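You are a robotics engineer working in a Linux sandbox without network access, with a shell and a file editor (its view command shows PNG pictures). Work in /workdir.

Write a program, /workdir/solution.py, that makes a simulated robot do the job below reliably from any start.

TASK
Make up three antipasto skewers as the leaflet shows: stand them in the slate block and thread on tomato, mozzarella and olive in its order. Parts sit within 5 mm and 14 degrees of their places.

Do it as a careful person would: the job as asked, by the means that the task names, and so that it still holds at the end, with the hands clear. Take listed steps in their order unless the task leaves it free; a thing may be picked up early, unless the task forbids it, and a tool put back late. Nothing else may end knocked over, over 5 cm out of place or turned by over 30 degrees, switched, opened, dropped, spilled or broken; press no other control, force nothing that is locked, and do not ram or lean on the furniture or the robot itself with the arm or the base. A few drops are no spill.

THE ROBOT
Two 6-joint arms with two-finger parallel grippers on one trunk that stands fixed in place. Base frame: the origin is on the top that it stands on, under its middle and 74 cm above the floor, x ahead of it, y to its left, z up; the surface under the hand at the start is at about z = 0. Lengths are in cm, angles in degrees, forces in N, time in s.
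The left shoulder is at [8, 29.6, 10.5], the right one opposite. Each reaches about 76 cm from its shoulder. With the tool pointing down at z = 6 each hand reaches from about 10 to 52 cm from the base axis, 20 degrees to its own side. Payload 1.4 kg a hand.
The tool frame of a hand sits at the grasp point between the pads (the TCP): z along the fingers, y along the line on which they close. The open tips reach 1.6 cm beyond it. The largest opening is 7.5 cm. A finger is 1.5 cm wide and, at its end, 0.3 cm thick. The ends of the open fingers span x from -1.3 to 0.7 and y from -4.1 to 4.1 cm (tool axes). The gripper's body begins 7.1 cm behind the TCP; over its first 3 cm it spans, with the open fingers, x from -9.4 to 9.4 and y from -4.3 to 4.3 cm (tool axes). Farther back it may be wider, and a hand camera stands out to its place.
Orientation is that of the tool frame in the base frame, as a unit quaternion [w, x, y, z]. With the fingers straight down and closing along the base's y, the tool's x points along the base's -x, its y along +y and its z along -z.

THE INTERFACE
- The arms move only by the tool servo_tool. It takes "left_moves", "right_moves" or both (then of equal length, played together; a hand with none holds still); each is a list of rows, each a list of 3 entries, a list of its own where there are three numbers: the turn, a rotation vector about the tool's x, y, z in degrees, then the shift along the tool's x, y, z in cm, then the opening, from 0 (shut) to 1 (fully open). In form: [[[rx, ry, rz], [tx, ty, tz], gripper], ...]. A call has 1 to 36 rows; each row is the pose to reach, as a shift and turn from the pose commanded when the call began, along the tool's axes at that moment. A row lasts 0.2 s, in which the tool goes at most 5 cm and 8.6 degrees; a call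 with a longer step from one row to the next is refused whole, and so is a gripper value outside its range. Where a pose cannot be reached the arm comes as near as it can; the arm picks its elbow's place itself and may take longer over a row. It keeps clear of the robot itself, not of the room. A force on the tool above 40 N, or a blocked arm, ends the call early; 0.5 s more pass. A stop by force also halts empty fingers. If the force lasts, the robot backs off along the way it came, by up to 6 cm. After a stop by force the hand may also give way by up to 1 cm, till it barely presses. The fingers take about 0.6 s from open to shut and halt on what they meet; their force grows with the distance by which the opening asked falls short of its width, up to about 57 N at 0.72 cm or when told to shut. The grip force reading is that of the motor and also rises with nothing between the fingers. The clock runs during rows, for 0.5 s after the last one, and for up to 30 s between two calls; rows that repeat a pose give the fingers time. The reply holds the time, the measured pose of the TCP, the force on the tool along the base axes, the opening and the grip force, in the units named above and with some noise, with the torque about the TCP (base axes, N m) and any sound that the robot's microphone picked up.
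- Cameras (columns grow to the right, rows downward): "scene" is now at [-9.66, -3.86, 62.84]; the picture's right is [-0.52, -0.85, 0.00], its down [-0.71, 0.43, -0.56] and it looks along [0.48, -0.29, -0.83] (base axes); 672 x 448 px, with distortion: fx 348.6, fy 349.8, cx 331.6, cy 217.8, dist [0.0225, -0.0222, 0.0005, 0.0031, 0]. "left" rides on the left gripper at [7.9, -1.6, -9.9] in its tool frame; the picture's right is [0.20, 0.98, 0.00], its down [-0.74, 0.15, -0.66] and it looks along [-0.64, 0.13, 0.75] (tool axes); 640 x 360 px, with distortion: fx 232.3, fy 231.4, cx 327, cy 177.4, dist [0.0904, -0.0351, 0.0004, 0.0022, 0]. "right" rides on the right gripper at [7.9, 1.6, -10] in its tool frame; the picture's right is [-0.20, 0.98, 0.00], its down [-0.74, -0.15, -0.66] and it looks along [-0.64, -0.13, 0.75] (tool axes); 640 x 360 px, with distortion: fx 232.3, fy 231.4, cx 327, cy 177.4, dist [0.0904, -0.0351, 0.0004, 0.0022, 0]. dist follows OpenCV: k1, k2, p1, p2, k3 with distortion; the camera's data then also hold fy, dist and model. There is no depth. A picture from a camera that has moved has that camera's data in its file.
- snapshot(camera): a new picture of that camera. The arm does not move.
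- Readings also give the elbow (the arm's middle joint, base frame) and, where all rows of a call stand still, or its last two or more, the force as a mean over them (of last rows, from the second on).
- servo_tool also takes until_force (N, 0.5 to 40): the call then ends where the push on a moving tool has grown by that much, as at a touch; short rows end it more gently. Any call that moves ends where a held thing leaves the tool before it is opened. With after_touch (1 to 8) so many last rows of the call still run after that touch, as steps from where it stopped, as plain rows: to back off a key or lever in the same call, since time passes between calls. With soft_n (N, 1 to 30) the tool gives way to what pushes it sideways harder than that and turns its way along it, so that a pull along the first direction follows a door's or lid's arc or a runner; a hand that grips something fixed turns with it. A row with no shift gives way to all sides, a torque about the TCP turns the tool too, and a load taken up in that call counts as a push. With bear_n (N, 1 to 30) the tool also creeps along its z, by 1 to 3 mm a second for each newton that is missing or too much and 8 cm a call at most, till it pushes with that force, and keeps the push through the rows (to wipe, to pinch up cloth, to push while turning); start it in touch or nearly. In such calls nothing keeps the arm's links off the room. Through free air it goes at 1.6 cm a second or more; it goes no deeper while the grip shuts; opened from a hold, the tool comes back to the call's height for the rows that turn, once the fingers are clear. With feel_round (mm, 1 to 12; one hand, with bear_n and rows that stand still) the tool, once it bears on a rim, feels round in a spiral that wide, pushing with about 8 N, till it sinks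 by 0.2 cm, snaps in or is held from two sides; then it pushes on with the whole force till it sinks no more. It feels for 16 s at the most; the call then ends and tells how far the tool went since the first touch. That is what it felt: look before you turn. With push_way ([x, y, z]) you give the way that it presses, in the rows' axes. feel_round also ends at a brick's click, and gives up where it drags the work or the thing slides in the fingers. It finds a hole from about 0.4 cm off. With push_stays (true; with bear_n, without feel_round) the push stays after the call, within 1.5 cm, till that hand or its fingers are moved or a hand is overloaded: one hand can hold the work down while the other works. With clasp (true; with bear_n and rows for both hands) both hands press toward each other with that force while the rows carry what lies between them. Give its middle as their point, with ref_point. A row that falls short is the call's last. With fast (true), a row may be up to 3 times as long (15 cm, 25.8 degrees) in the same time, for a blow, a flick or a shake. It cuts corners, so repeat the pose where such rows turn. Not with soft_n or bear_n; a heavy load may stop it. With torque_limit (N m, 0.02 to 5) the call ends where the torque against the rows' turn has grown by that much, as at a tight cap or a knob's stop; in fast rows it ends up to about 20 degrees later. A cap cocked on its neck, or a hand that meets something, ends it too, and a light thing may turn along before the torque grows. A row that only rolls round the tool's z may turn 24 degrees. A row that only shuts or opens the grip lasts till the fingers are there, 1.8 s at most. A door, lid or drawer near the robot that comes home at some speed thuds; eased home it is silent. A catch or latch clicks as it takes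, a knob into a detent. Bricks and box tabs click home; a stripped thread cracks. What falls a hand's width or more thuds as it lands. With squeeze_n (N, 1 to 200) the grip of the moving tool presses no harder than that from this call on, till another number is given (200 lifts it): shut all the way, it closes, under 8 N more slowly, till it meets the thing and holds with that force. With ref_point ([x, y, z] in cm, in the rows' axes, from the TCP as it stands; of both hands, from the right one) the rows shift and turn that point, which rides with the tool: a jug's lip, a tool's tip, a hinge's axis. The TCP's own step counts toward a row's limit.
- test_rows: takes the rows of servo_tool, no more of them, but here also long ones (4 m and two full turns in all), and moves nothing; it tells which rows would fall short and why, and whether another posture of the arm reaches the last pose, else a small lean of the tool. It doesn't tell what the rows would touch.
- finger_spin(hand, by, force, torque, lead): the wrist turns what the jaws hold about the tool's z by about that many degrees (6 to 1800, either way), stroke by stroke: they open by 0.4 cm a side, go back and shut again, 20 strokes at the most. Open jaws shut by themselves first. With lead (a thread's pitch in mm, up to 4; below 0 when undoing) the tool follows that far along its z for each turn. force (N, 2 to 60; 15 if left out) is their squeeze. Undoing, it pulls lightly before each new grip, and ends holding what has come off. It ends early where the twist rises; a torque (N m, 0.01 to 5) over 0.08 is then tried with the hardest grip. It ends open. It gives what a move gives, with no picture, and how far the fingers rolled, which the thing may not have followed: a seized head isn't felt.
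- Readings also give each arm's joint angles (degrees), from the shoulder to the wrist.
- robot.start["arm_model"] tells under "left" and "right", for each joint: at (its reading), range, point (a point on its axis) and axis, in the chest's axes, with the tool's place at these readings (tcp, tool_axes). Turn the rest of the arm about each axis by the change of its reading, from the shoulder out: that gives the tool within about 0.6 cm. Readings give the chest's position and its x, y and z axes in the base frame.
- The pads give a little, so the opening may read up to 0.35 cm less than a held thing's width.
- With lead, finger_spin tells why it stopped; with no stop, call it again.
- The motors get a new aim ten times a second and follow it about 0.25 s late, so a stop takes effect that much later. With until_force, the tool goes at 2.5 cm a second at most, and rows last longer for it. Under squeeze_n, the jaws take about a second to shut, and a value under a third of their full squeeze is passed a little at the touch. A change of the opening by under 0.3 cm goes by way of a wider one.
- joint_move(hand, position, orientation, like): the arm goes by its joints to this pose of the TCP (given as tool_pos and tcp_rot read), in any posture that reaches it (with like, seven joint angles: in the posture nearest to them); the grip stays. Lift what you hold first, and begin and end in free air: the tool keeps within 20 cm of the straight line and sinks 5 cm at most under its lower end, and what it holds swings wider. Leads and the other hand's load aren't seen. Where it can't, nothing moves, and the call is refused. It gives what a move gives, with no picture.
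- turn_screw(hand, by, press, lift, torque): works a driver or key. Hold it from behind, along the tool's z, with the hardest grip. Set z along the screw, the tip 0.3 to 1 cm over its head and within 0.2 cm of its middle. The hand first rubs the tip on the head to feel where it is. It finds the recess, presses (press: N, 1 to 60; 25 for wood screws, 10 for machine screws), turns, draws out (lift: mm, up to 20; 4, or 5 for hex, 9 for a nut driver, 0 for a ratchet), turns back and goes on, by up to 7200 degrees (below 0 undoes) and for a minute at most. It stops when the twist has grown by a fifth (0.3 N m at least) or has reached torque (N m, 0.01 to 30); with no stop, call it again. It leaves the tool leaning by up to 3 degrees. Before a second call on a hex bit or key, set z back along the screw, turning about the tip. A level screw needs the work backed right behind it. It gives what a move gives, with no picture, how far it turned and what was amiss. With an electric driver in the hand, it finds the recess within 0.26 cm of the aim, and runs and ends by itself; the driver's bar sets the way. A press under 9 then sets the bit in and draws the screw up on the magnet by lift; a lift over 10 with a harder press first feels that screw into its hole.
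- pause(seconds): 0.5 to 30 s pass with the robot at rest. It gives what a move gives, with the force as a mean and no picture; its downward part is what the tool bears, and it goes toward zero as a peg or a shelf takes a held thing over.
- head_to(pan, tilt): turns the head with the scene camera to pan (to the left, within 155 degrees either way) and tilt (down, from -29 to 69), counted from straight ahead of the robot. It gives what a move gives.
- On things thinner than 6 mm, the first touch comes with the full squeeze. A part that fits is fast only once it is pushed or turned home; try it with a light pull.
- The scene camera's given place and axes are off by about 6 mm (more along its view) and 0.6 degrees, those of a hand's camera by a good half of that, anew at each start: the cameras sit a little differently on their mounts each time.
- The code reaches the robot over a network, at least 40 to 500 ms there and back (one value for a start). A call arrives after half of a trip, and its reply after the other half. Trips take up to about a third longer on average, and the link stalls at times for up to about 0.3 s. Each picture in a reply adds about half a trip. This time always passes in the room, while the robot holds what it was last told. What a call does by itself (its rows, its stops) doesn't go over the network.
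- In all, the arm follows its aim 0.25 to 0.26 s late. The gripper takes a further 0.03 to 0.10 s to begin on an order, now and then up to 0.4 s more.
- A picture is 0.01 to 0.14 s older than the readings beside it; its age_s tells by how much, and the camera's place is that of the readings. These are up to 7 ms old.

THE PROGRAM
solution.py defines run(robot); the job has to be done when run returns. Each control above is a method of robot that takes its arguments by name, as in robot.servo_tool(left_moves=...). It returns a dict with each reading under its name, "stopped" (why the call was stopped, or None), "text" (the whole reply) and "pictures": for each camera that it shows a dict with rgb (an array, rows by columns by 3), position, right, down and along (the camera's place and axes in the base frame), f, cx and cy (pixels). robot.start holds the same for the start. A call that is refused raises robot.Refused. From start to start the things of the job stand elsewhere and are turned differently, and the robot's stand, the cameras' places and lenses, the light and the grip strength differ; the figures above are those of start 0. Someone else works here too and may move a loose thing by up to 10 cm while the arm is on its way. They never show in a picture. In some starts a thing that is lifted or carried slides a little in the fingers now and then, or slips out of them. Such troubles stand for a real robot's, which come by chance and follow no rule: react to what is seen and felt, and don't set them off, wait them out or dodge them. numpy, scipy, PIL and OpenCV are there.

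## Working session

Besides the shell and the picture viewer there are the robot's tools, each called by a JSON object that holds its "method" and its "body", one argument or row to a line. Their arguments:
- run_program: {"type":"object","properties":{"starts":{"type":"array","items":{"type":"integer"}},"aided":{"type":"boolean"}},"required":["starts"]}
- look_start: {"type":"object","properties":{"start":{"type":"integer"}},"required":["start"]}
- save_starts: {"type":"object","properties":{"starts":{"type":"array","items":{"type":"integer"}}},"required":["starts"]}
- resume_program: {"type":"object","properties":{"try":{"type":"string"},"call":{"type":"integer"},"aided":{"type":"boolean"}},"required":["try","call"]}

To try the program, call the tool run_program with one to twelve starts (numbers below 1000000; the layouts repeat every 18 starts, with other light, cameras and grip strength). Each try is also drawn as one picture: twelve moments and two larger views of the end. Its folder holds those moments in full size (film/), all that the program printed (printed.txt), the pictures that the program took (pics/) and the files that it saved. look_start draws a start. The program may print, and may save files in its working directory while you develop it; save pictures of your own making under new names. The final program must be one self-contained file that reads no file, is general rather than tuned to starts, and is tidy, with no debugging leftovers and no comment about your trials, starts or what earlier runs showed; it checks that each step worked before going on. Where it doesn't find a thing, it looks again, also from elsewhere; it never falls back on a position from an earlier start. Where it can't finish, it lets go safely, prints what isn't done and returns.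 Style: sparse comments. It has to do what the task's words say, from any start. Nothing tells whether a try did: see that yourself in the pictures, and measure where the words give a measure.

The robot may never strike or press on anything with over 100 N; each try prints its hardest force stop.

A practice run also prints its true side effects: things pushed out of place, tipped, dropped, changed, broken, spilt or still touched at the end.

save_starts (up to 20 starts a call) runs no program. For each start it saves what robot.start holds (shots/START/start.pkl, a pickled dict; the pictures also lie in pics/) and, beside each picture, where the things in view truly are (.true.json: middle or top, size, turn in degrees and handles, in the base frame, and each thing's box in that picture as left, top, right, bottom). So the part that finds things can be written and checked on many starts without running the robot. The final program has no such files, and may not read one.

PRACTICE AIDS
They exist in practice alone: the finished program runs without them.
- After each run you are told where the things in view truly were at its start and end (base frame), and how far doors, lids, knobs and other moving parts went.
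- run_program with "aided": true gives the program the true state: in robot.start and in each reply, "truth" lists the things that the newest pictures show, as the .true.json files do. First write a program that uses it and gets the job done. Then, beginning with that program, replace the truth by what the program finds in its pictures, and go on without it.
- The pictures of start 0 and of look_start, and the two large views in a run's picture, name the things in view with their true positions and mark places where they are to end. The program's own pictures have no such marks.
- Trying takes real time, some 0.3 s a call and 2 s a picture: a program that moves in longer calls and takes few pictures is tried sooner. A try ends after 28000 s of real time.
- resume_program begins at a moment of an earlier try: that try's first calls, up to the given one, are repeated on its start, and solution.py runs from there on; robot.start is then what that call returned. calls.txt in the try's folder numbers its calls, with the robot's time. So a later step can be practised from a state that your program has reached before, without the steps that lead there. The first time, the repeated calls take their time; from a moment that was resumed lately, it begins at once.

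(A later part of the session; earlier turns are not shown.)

View /workdir/tmp/a.png

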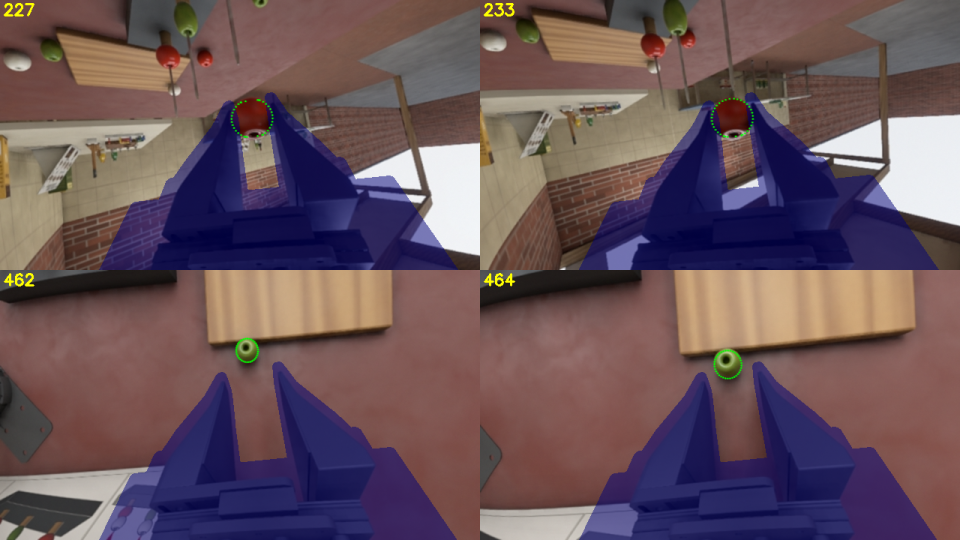

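View /workdir/runs/019_start7/film.png

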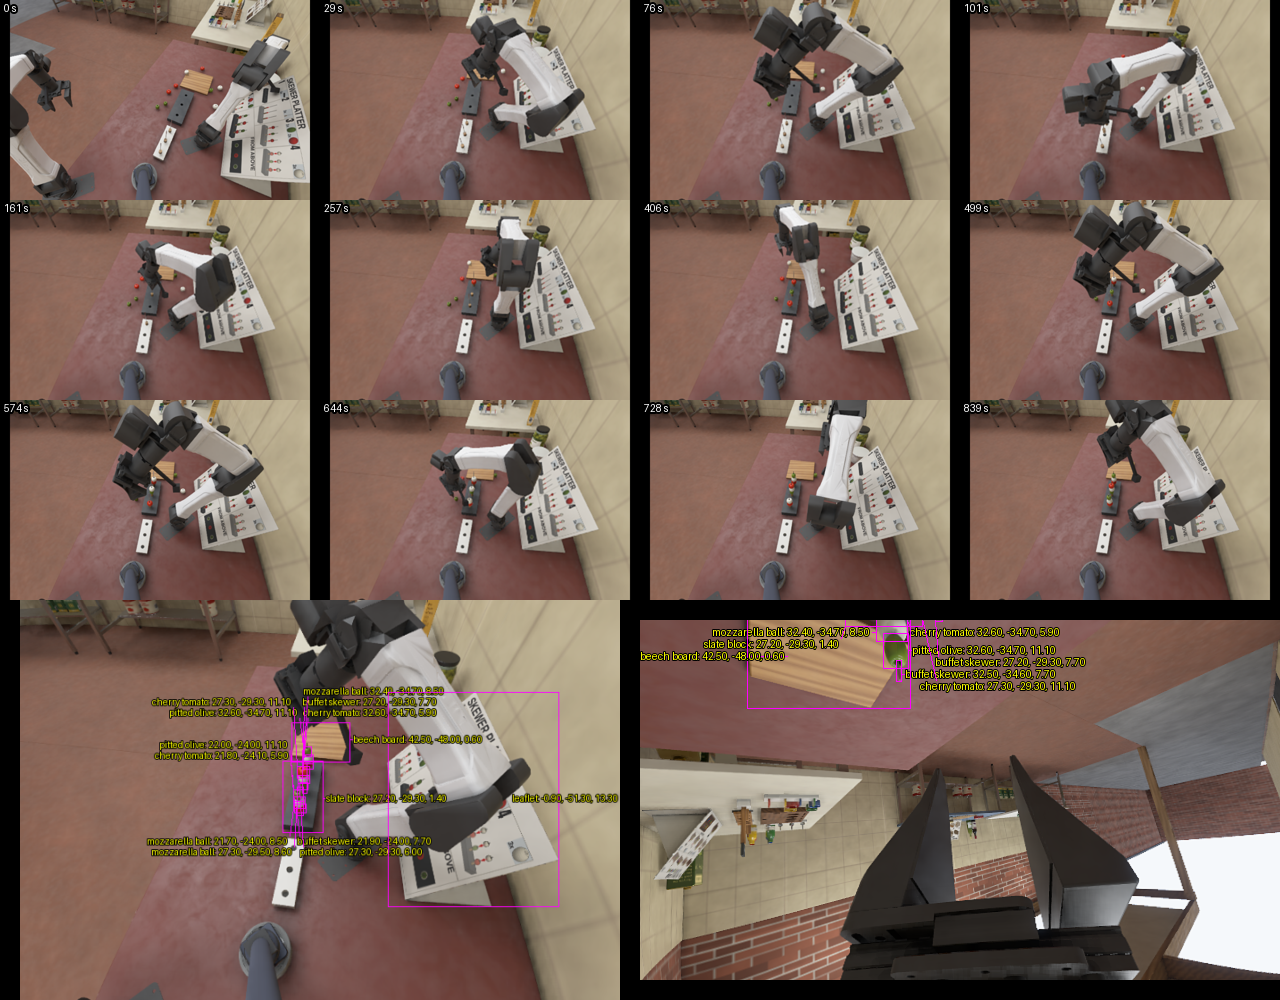

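```bash
cd /workdir && wc -l dev/*.py && cat dev/p1_math.py dev/p2_view.py
```

```text
    44 dev/base.py
     3 dev/build.py
    19 dev/cam.py
    23 dev/e1.py
    18 dev/e2.py
    28 dev/e3.py
    31 dev/e4.py
    29 dev/kin.py
    14 dev/mont.py
   120 dev/p1_math.py
   201 dev/p2_view.py
   199 dev/p3_find.py
   225 dev/p4_arm.py
   262 dev/p5_world.py
    94 dev/p6_eye.py
   540 dev/p7_job.py
    49 dev/x1.py
    65 dev/x2.py
    16 dev/x3.py
     7 dev/x4.py
    28 dev/x5.py
    55 dev/xbase.py
  2070 total
"""Stands three skewers in the slate block and threads tomato, mozzarella and olive on them.

The head camera maps the table. The hand camera, located by the slate's outline, guides every
grasp and insertion, since the arm's own readings are some millimetres and degrees off.
Lengths are in cm, angles in degrees.
"""
import contextlib
import copy
import itertools

import cv2
import numpy as np
from scipy import ndimage
from scipy.optimize import least_squares
from scipy.spatial.transform import Rotation

UP = np.array([0.0, 0.0, 1.0])
DOWN = np.diag([-1.0, 1.0, -1.0])


def norm(v):
    return np.linalg.norm(v, axis=-1)


def unit(v):
    v = np.asarray(v, float)
    return v / np.maximum(norm(v), 1e-9)[..., None]


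def wrap(a, period=360.0):
    return (a + period / 2) % period - period / 2


def heading(v):
    return np.degrees(np.arctan2(v[..., 1], v[..., 0]))


def angle(a, b):
    return np.degrees(np.arccos(np.clip(np.sum(unit(a) * unit(b), -1), -1, 1)))


def about(axis, a):
    a = np.radians(np.asarray(a, float))
    M = np.zeros(a.shape + (3, 3))
    i, j = (axis + 1) % 3, (axis + 2) % 3
    M[..., axis, axis] = 1
    M[..., i, i] = M[..., j, j] = np.cos(a)
    M[..., j, i] = np.sin(a)
    M[..., i, j] = -np.sin(a)
    return M


def turn(v):
    return cv2.Rodrigues(np.radians(np.asarray(v, float)))[0]


def turn_of(R):
    return np.degrees(Rotation.from_matrix(R).as_rotvec())


def swing(a, b):
    """The shortest rotation that takes direction a to direction b."""
    return turn(unit(np.cross(a, b)) * angle(a, b))


def attitude(yaw, pitch):
    """Fingers down, leaning by pitch toward the heading yaw, away from the hand camera."""
    return about(2, yaw) @ about(1, -np.asarray(pitch, float)) @ DOWN


def across(axis):
    a = unit(np.cross(axis, UP if abs(axis[2]) < 0.9 else [1.0, 0.0, 0.0]))
    return a, np.cross(axis, a)


def ring(centre, radius, n, axis=UP):
    """Points on a circle and their tangents."""
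    a, b = across(axis)
    t = np.linspace(0, 2 * np.pi, n, endpoint=False)[:, None]
    return centre + radius * (np.cos(t) * a + np.sin(t) * b), np.cos(t) * b - np.sin(t) * a


def line(a, b, n):
    a, b = np.asarray(a, float), np.asarray(b, float)
    t = ((np.arange(n) + 0.5) / n)[:, None]
    return a + t * (b - a), np.tile(unit(b - a), (n, 1))


def joined(parts):
    return tuple(np.concatenate(p) for p in zip(*parts))


class Pose:
    def __init__(self, p, R):
        self.p, self.R = np.array(p, float), np.array(R, float)

    @staticmethod
    def flat(x, y, yaw):
        return Pose([x, y, 0.0], about(2, yaw))

    def __call__(self, points):
        return np.asarray(points, float) @ self.R.T + self.p

    def __matmul__(self, other):
        return Pose(self(other.p), self.R @ other.R)

    def local(self, points):
        return (np.asarray(points, float) - self.p) @ self.R

    def inv(self):
        return Pose(-self.p @ self.R, self.R.T)

    def shifted(self, by):
        return Pose(self.p + by, self.R)

    def nudged(self, x):
        return Pose(self.p + x[:3], turn(x[3:6]) @ self.R)

    def plan(self):
        return np.array([self.p[0], self.p[1], heading(self.R[:, 0])])


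# ---------------------------------------------------------------- pictures

class View:
    def __init__(self, pic):
        self.rgb = np.asarray(pic["rgb"], np.float32)
        self.smooth = cv2.GaussianBlur(400 * (self.rgb / 255) ** 2.2, (0, 0), 0.7)
        self.size = np.array(self.rgb.shape[1::-1])
        self.f = np.array([pic["f"], pic.get("fy", pic["f"])])
        self.centre = np.array([pic["cx"], pic["cy"]])
        self.dist = np.array(pic.get("dist", np.zeros(5)), float)
        u, _, vt = np.linalg.svd(np.array([pic["right"], pic["down"], pic["along"]], float).T)
        self.pose = Pose(pic["position"], u @ vt)
        self.hidden = np.zeros(self.rgb.shape[:2], np.uint8)
        self.colour, self.sides = np.zeros(3), None
        self.classify()

    def classify(self):
        """Sorts pixels by colour, with greys as the white balance and the table as the exposure."""
        log = np.log(cv2.GaussianBlur(self.rgb, (0, 0), 0.8) + 8)
        rg, gb, light = log[..., 0] - log[..., 1], log[..., 1] - log[..., 2], log.max(2)
        grey = (np.abs(rg - 0.03) < 0.15) & (np.abs(gb - 0.01) < 0.13) & (light > 4.0)
        if grey.sum() > 500:
            rg, gb = rg - np.median(rg[grey]), gb - np.median(gb[grey])
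        table = (rg > 0.25) & (rg < 0.75) & (gb < 0.16)
        light = light - np.median(light[table] if table.sum() > 500 else light)
        plain = (rg < 0.17) & (gb < 0.22)
        self.is_ = {
            "tomato": (rg > 0.72) & (rg + 0.5 * light + 0.5 * gb > 0.95),
            "olive": (rg < 0.06) & (gb > 0.42),
            "mozzarella": plain & (light > 0.1),
            "skewer": (rg > 0.05) & (rg < 0.65) & (gb > 0.2),
            "white": plain & (gb < 0.15) & (light > 0.1),
            "slate": plain & (light < 0.1),
            "wood": (rg > 0.08) & (rg < 0.45) & (gb > 0.2) & (light > 0.1),
            "table": (rg > 0.2) & (rg < 0.8) & (gb < 0.2),
        }
        self.may_be = {"tomato": rg > 0.68, "olive": (rg < 0.12) & (gb > 0.25), "skewer": self.is_["skewer"],
                       "mozzarella": (rg < 0.25) & (gb < 0.3) & (light > -0.5)}

    def at(self, pose):
        view = copy.copy(self)
        view.pose = pose
        return view

    def unmasked(self):
        view = copy.copy(self)
        view.hidden = np.zeros_like(self.hidden)
        return view

    def seeking(self, kind, uv):
        """A copy that favours the rim of a thing of this kind, seen at these pixels, over its shading."""
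        view = copy.copy(self)
        view.sides = self.may_be[kind].astype(np.float32), self.is_[kind].astype(np.float32)
        if kind != "skewer":
            view.colour = unit(np.median(unit(self.sample(uv)), 0))
        return view

    def without(self, rods=(), hulls=()):
        """A copy in which these rods (end, end, radius) and convex bodies count as hidden."""
        view = copy.copy(self)
        view.hidden = self.hidden.copy()
        for a, b, r in rods:
            ends = np.array([a, b])
            if np.all(self.pose.local(ends)[:, 2] > r + 0.5) and angle(ends - self.pose.p, self.pose.R[:, 2]).min() < 70:
                view.hide(np.concatenate([ring(c, r, 10, unit(c - self.pose.p))[0] for c in ends]), 1)
        for points in hulls:
            view.hide(points, 3)
        return view

    def share(self, uv, *colours):
        """How many of these pixels, as far as they are shown, have one of the colours."""
        uv = uv[self.shows(uv, 0)].round().astype(int)
        return np.any([self.is_[c][uv[:, 1], uv[:, 0]] for c in colours], 0).sum() / max(len(uv), 1)

    def project(self, points):
        q = self.pose.local(points)
        z = np.maximum(q[..., 2], 0.05)
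        x, y = q[..., 0] / z, q[..., 1] / z
        r2 = np.minimum(x * x + y * y, 2.6)
        k1, k2, p1, p2, k3 = self.dist
        g = 1 + r2 * (k1 + r2 * (k2 + r2 * k3))
        xc, yc = np.clip(x, -2, 2), np.clip(y, -2, 2)
        u = x * g + 2 * p1 * xc * yc + p2 * (r2 + 2 * xc * xc)
        v = y * g + p1 * (r2 + 2 * yc * yc) + 2 * p2 * xc * yc
        return np.stack([u, v], -1) * self.f + self.centre

    def ray(self, uv):
        uv = np.asarray(uv, float)
        n = cv2.undistortPoints(((uv - self.centre) / self.f).reshape(-1, 1, 2), np.eye(3), self.dist)
        d = np.c_[n.reshape(-1, 2), np.ones(len(n))] @ self.pose.R.T
        return unit(d).reshape(uv.shape[:-1] + (3,))

    def on_level(self, uv, z):
        d = self.ray(uv)
        return self.pose.p + d * (z - self.pose.p[2]) / np.minimum(d[..., 2:], -1e-3)

    def sample(self, uv, image=None):
        image = self.smooth if image is None else image
        uv = np.asarray(uv, np.float32)
        flat = np.clip(uv.reshape(-1, 2), -9, 2000)
        pad = np.zeros((-len(flat) % 512, 2), np.float32)
        grid = np.concatenate([flat, pad]).reshape(-1, 512, 2)
        out = cv2.remap(image, grid, None, cv2.INTER_LINEAR, borderMode=cv2.BORDER_REPLICATE)
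        return out.reshape((-1,) + image.shape[2:])[:len(flat)].reshape(uv.shape[:-1] + image.shape[2:])

    def shows(self, uv, border=3):
        inside = np.all((uv > border) & (uv < self.size - 1 - border), -1)
        return inside & (self.sample(uv, self.hidden) == 0)

    def hide(self, points, grow=0):
        points = np.asarray(points, float)
        points = points[self.pose.local(points)[:, 2] > 0.5]
        if len(points) < 2:
            return
        hull = cv2.convexHull(np.clip(self.project(points), -3000, 3000).round().astype(np.int32))
        cv2.fillConvexPoly(self.hidden, hull, 255)
        if grow:
            cv2.polylines(self.hidden, [hull], True, 255, 2 * grow + 1)

    def outline(self, points, tangents):
        uv = self.project(points)
        t = unit(self.project(points + 0.01 * tangents) - uv)
        return uv, np.stack([t[:, 1], -t[:, 0]], -1)


def find_edges(view, uv, normal, reach):
    """Offset along each normal to the colour edge next to it, and that edge's strength."""
    t = np.arange(-reach - 1.0, reach + 1.01, 0.5)
    along = normal[:, ::-1] * [1, -1]
    spots = uv[:, None] + t[:, None] * normal[:, None]
    profile = sum(view.sample(spots + s * along[:, None]) for s in (-0.8, 0, 0.8)) / 3
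    change = profile[:, 2:] - profile[:, :-2]
    # Before a background of another hue, a change of brightness alone is only shading.
    other_hue = np.clip(norm(np.cross(unit(profile[:, -2:].mean(1)), view.colour)) / 0.15 - 0.8, 0, 1)
    change -= 0.88 * (other_hue[:, None] * (change @ view.colour))[..., None] * view.colour
    slope = norm(change) / (profile[:, 1:-1].mean((1, 2))[:, None] + 8)
    t = t[1:-1]
    peak = (slope[:, 1:-1] >= slope[:, :-2]) & (slope[:, 1:-1] >= slope[:, 2:])
    strength = peak * slope[:, 1:-1]
    if view.sides:
        deep, inner, outer = (view.sample(spots[:, 2:-2] + s * normal[:, None], view.sides[s > 0]) for s in (-2.5, -1.5, 2.5))
        strength = strength * (0.15 + 0.85 * np.maximum(deep, inner)) * (1 - 0.9 * outer)
    k = np.argmax(strength * np.exp(-0.5 * (t[1:-1] / reach) ** 2), 1) + 1
    rows = np.arange(len(uv))
    a, b, c = slope[rows, k - 1], slope[rows, k], slope[rows, k + 1]
    offset = t[k] + 0.25 * np.clip((a - c) / np.minimum(a - 2 * b + c, -1e-9), -1, 1)
    return offset, strength[rows, k - 1]


class Fit:
    """Moves the parameters x till outline(x), pixels and normals, lies on edges in the view.

    The prior has the given mean and spread, a covariance or a list of deviations."""

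    def __init__(self, view, outline, mean, spread, reaches=(6, 4, 3, 2, 2), start=None):
        mean, spread = np.array(mean, float), np.array(spread, float)
        self.cov = spread if spread.ndim == 2 else np.diag(spread ** 2)
        prior = np.linalg.inv(self.cov)
        self.x = x = np.array(mean if start is None else start, float)
        self.seen = self.count = self.share = self.merit = self.surprise = 0
        for reach in reaches:
            uv, normal = outline(x)
            seen = view.shows(uv)
            if seen.sum() < 6:
                return
            J = np.stack([np.sum((outline(x + 1e-3 * e)[0] - uv) * normal, 1) / 1e-3
                          for e in np.eye(len(x))], 1)[seen]
            offset, strength = find_edges(view, uv[seen], normal[seen], reach)
            trust = np.clip(strength / 0.04 - 0.6, 0, 1)
            step = np.zeros(len(x))
            for scale in np.geomspace(reach, max(reach / 5, 0.5), 5):
                w = trust / (1 + ((offset - J @ step) / scale) ** 2) ** 2 / 0.4 ** 2
                H = J.T @ (w[:, None] * J) + prior
                step = np.linalg.solve(H, J.T @ (w * offset) + prior @ (mean - x))
            x += step
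        self.seen, self.count = int(seen.sum()), int(np.sum((np.abs(offset - J @ step) < 0.9) & (trust > 0.3)))
        self.share = self.count / self.seen
        self.merit = self.count * self.share
        self.cov = np.linalg.inv(H)
        self.surprise = float(np.sqrt((x - mean) @ prior @ (x - mean)))


def block_edges(size, eye, step=0.5):
    """Visible edges of a box that stands on the origin, seen from eye."""
    half = np.array(size[:2]) / 2
    corners = half * np.array([[1, 1], [-1, 1], [-1, -1], [1, -1]])
    parts = []
    for a, b in zip(corners, np.roll(corners, -1, 0)):
        n = round(norm(b - a) / step)
        facing = np.dot(eye[:2] - a, unit(a + b)) / max(eye[2], 1.0)
        if not 0 < facing < 0.15:
            parts.append(line([*a, size[2]], [*b, size[2]], n))
        if facing > 0.15:
            parts.append(line([*a, 0], [*b, 0], n // 2))
    return joined(parts)


def box_corners(lo, hi):
    return np.array(list(itertools.product(*zip(lo, hi))), float)
```

```bash
cd /workdir && cat dev/p3_find.py
```

```text
# ---------------------------------------------------------------- the things and how to find them

SLATE, HOLDER, BOARD = (23.0, 8.0, 2.7), (16.0, 5.0, 2.2), (18.0, 18.0, 1.2)
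BLOCKS = {"slate": SLATE, "holder": HOLDER, "board": BOARD}
COLOURS = {"slate": "slate", "holder": "white", "board": "wood"}
SLATE_HOLES, HOLDER_HOLES, HOLE_RADIUS = (-7.5, 0.0, 7.5), (-5.5, 0.0, 5.5), 0.745
SLATE_FLOOR, HOLDER_FLOOR = 1.0, 0.6
HANDLE_RADIUS, FOOT_RADIUS, HANDLE_LENGTH, SKEWER_LENGTH = 0.7, 0.62, 3.5, 13.4
LEAFLET_FACE = np.array([[-21, -9.65, 0], [21, -9.65, 0], [21, 5.4, 26.4], [-21, 5.4, 26.4]])
LEAFLET_FOOT = np.array([[-21, -9.65, 0], [21, -9.65, 0], [21, 9.65, 0], [-21, 9.65, 0]])

# Spheroids with cut ends: radius, half axis along the bore, half height.
SHAPES = {"tomato": (1.55, 1.46, 1.3), "mozzarella": (1.51, 1.48, 1.26), "olive": (1.15, 1.61, 1.35)}

# The leaflet's steps 3 to 5: what goes on each skewer along the slate, lowest layer first.
LAYERS = (("tomato", "olive", "tomato"),
          ("mozzarella", "mozzarella", "mozzarella"),
          ("olive", "tomato", "olive"))

CELL = 0.5
GRID = np.stack(np.meshgrid(np.arange(-35, 100, CELL), np.arange(-90, 90, CELL), indexing="ij"), -1)


def colour_map(views, colour, level):
    """Seen from above: 1 where the views show a block of this colour and height, -1 where not, else 0."""
    top, foot = (np.dstack([GRID, np.full(GRID.shape[:2], z)]) for z in (level, 0.3))
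    total, count = np.zeros((2,) + GRID.shape[:2], np.float32)
    for view in views:
        uv = view.project(top)
        seen = view.shows(uv)
        bare = view.sample(view.project(foot), (view.is_["table"] & ~view.is_[colour]).astype(np.float32))
        total += seen * (2 * view.sample(uv, view.is_[colour].astype(np.float32)) * (1 - bare) - 1)
        count += seen
    return total / np.maximum(count, 1)


def find_block(views, size, colour, allowed=None, rim=2.0):
    """The plan (x, y, yaw) of the best rectangle of this colour, and its score, 1 at the most."""
    chart = colour_map(views, colour, size[2])
    if allowed is not None:
        chart[~allowed] = np.minimum(chart[~allowed], 0)
    n = int((np.hypot(*size[:2]) / 2 + rim) / CELL) + 1
    cells = np.stack(np.meshgrid(*[np.arange(-n, n + 1) * CELL] * 2, indexing="ij"), -1)
    best = None, -1.0
    for yaw in np.arange(0, 90 if size[0] == size[1] else 180, 4.0):
        out = (np.abs(cells @ about(2, yaw)[:2, :2]) - np.array(size[:2]) / 2).max(-1)
        inner, outer = out < 0, (out >= 0) & (out < rim)
        kernel = (inner / inner.sum() - outer / outer.sum()).astype(np.float32) / 2
        score = cv2.filter2D(chart, -1, kernel, borderType=cv2.BORDER_CONSTANT)
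        k = np.unravel_index(score.argmax(), score.shape)
        if score[k] > best[1]:
            best = np.r_[GRID[k], yaw], float(score[k])
    return best


def edges_of(name, plan, view):
    """The edges of a block or the leaflet that the view may show, in the thing's own frame."""
    if name == "leaflet":
        return joined([line(a, b, 30) for a, b in zip(LEAFLET_FACE, np.roll(LEAFLET_FACE, -1, 0))])
    parts = [block_edges(BLOCKS[name], Pose.flat(*plan).local(view.pose.p))]
    if name == "slate":
        parts += [ring(np.array([x, 0, SLATE[2]]), HOLE_RADIUS, 16) for x in SLATE_HOLES]
    return joined(parts)


def refine_plan(view, name, plan, spread):
    points, tangents = edges_of(name, plan, view)

    def outline(x):
        pose = Pose.flat(*x)
        return view.outline(pose(points), tangents @ pose.R.T)

    return Fit(view, outline, plan, [spread, spread, 2 * spread], (9, 6, 4, 3, 2, 2))


def printed(view):
    """1 where the view shows white paper with print on it, else -1."""
    white = view.is_["white"].astype(np.uint8)
    grey = view.rgb.min(2)
    paper = cv2.morphologyEx(grey, cv2.MORPH_CLOSE, np.ones((13, 13)))
    sheet = cv2.morphologyEx(white, cv2.MORPH_CLOSE, np.ones((13, 13))) > 0
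    ink = cv2.GaussianBlur(((grey < 0.7 * paper) & sheet).astype(np.float32), (0, 0), 7)
    return cv2.GaussianBlur(2 * sheet * np.clip(ink / 0.04, 0.2, 1).astype(np.float32) - 1, (0, 0), 2)


def leaflet_score(views, images, plans):
    u, v = (g.reshape(-1, 1) for g in np.meshgrid(np.linspace(0.03, 0.97, 11), np.linspace(0.05, 0.95, 7)))
    t = np.linspace(0, 1, 9)[:, None]
    a, b, c, d = LEAFLET_FACE
    face = a + u * (b - a) + v * (d - a)
    down, side = unit(a - d) * 2, np.array([2, 0, 0])
    rim = np.concatenate([a + t * (b - a) + down, a + t * (b - a) + 2 * down, d + t * (c - d) - down,
                          (a + t * (d - a) - side)[3:], (b + t * (c - b) + side)[3:]])
    weights = np.r_[np.full(len(face), 0.6 / len(face)), np.full(len(rim), -0.4 / len(rim))]
    points = np.einsum("nij,mj->nmi", about(2, plans[:, 2]), np.r_[face, rim])
    points[..., :2] += plans[:, None, :2]
    total, count = np.zeros((2,) + points.shape[:2])
    for view, image in zip(views, images):
        uv = view.project(points)
        seen = view.shows(uv)
        total += seen * view.sample(uv, image)
        count += seen
    return (total / np.maximum(count, 1)) @ weights


def find_leaflet(views):
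    """The plan of the leaflet's stand, its face toward the camera, and a score."""
    images = [printed(view) for view in views]
    plans = np.array(list(itertools.product(np.arange(-20, 95, 5.0), np.arange(-80, 81, 5.0),
                                            np.arange(-180, 180, 12.0))))
    plans = plans[np.abs(wrap(heading(plans[:, :2] - views[0].pose.p[:2]) - 90 - plans[:, 2])) < 62]
    plans = plans[np.argsort(-leaflet_score(views, images, plans))[:8]]
    steps = np.array(list(itertools.product((-1, 0, 1), repeat=3))) * [1, 1, 2.5]
    for size in (3, 2, 2, 1, 1, 1, 0.5, 0.5):
        tries = plans[:, None] + size * steps
        score = leaflet_score(views, images, tries.reshape(-1, 3)).reshape(len(plans), -1)
        plans = tries[np.arange(len(plans)), score.argmax(1)]
    return plans[score.max(1).argmax()], float(score.max())


def food_edges(kind, centre, axis, eye, n=36):
    """Points and tangents of a piece's silhouette."""
    a, c, h = SHAPES[kind]
    sight = unit(centre - eye)
    side = ring(np.zeros(3), 1.0, n, sight)[0]
    lean = np.full((n, 1), a / norm(centre - eye))
    for _ in range(2):
        normal = side * np.sqrt(1 - lean ** 2) - sight * lean
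        up = normal @ axis
        flat = normal - up[:, None] * axis
        z = np.clip(c * c * up / np.hypot(a * norm(flat), c * up), -h, h)
        rim = (a * np.sqrt(1 - (z / c) ** 2))[:, None] * unit(flat) + z[:, None] * axis
        lean = np.sum(rim * normal, 1)[:, None] / norm(centre - eye)
    return centre + rim, unit(np.cross(normal, centre + rim - eye))


def handle_edges(foot, axis, eye, sunk=0.0):
    """Points and tangents of a handle's silhouette, but for the part sunk in a hole."""
    side = unit(np.cross(axis, foot - eye))
    front = np.cross(side, axis) * np.sign(np.dot(np.cross(side, axis), eye - foot))
    top = foot + HANDLE_LENGTH * axis
    parts = [line(foot + (sunk + 0.15) * axis + out, top + out, 12) for out in np.outer([-1, 1], HANDLE_RADIUS * side)]
    t = np.radians(np.linspace(-65, 65, 9))[:, None]
    for centre, out, r in [(top, -front, HANDLE_RADIUS)] + [(foot, front, FOOT_RADIUS)] * int(sunk == 0):
        parts.append((centre + r * (np.cos(t) * out + np.sin(t) * side), np.cos(t) * side - np.sin(t) * out))
    return joined(parts)


def half_height(kind, axis):
    """How far a piece with its bore along this axis reaches below its centre."""
    a, c, h = SHAPES[kind]
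    up = np.abs(axis[..., 2])
    flat = np.sqrt(np.maximum(1 - up ** 2, 0))
    z = np.minimum(c * c * up / np.hypot(a * flat, c * up), h)
    return a * np.sqrt(1 - (z / c) ** 2) * flat + z * up


def find_bore(view, piece, near=None):
    """The direction in which a piece's bore shows as a dark pit, and that pit's contrast.
    With near, only directions close to that one are tried."""
    rim = cv2.convexHull(piece.pixels(view, 1.0).round().astype(np.int32))
    body = cv2.fillConvexPoly(np.zeros_like(view.hidden), rim, 1) * (view.hidden == 0)
    light = view.smooth.max(2) - (piece.kind != "mozzarella") * view.smooth.min(2)
    light = np.log(np.minimum(light, np.percentile(view.sample(piece.pixels(view, 0.5), light), 80)) + 4) * body
    size = 2 * int(0.6 * view.f[0] / max(view.pose.local(piece.point)[2], 8)) + 1
    pits = cv2.morphologyEx(light, cv2.MORPH_BLACKHAT, cv2.getStructuringElement(cv2.MORPH_ELLIPSE, (size, size))) * body
    best = unit(view.pose.p - piece.point) if near is None else near
    t = np.linspace(0, 2 * np.pi, 8, endpoint=False)[:, None, None]
    for span, n in ((3.0 if near is None else 0.2, 61), (0.08, 9)):
        a, b = across(best)
        x, y = (g.reshape(-1, 1) for g in np.meshgrid(*[np.linspace(-span, span, n)] * 2))
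        axes = unit(best + x * a + y * b)[np.hypot(x, y)[:, 0] <= span]
        u = unit(np.cross(axes, a))
        circle = np.cos(t) * u + np.sin(t) * np.cross(axes, u)
        middle = piece.point + (SHAPES[piece.kind][2] - 0.08) * axes
        dark = sum(view.sample(view.project(middle + r * circle), pits).mean(0) for r in (0.1, 0.25)) / 2
        best = axes[dark.argmax()]
    return best, float(dark.max())


def food_blobs(view, kind, reach):
    """Pixels at the middle of blobs with this food's colour and about its size on the table."""
    mask = view.is_[kind] & (view.hidden == 0)
    holes, n = ndimage.label(~mask)
    mask |= (np.bincount(holes.ravel()) < 350)[holes]
    depth = cv2.distanceTransform(mask.astype(np.uint8), cv2.DIST_L2, 5)
    depth = cv2.GaussianBlur(depth, (0, 0), 1.0)
    rows, cols = np.nonzero((depth > 1.3) & (depth == cv2.dilate(depth, np.ones((7, 7)))))
    found = []
    for row, col in sorted(zip(rows, cols), key=lambda k: -depth[k]):
        uv = np.array([col, row], float)
        point = view.pose.local(view.on_level(uv, 1.5))
        radius = view.f[0] * SHAPES[kind][0] / max(point[2], 1)
        fresh = all(norm(uv - other) > 1.3 * radius for other in found)
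        if fresh and 0.5 * radius < depth[row, col] + 0.8 < 1.5 * radius and norm(point) < reach:
            found.append(uv)
    return found
```

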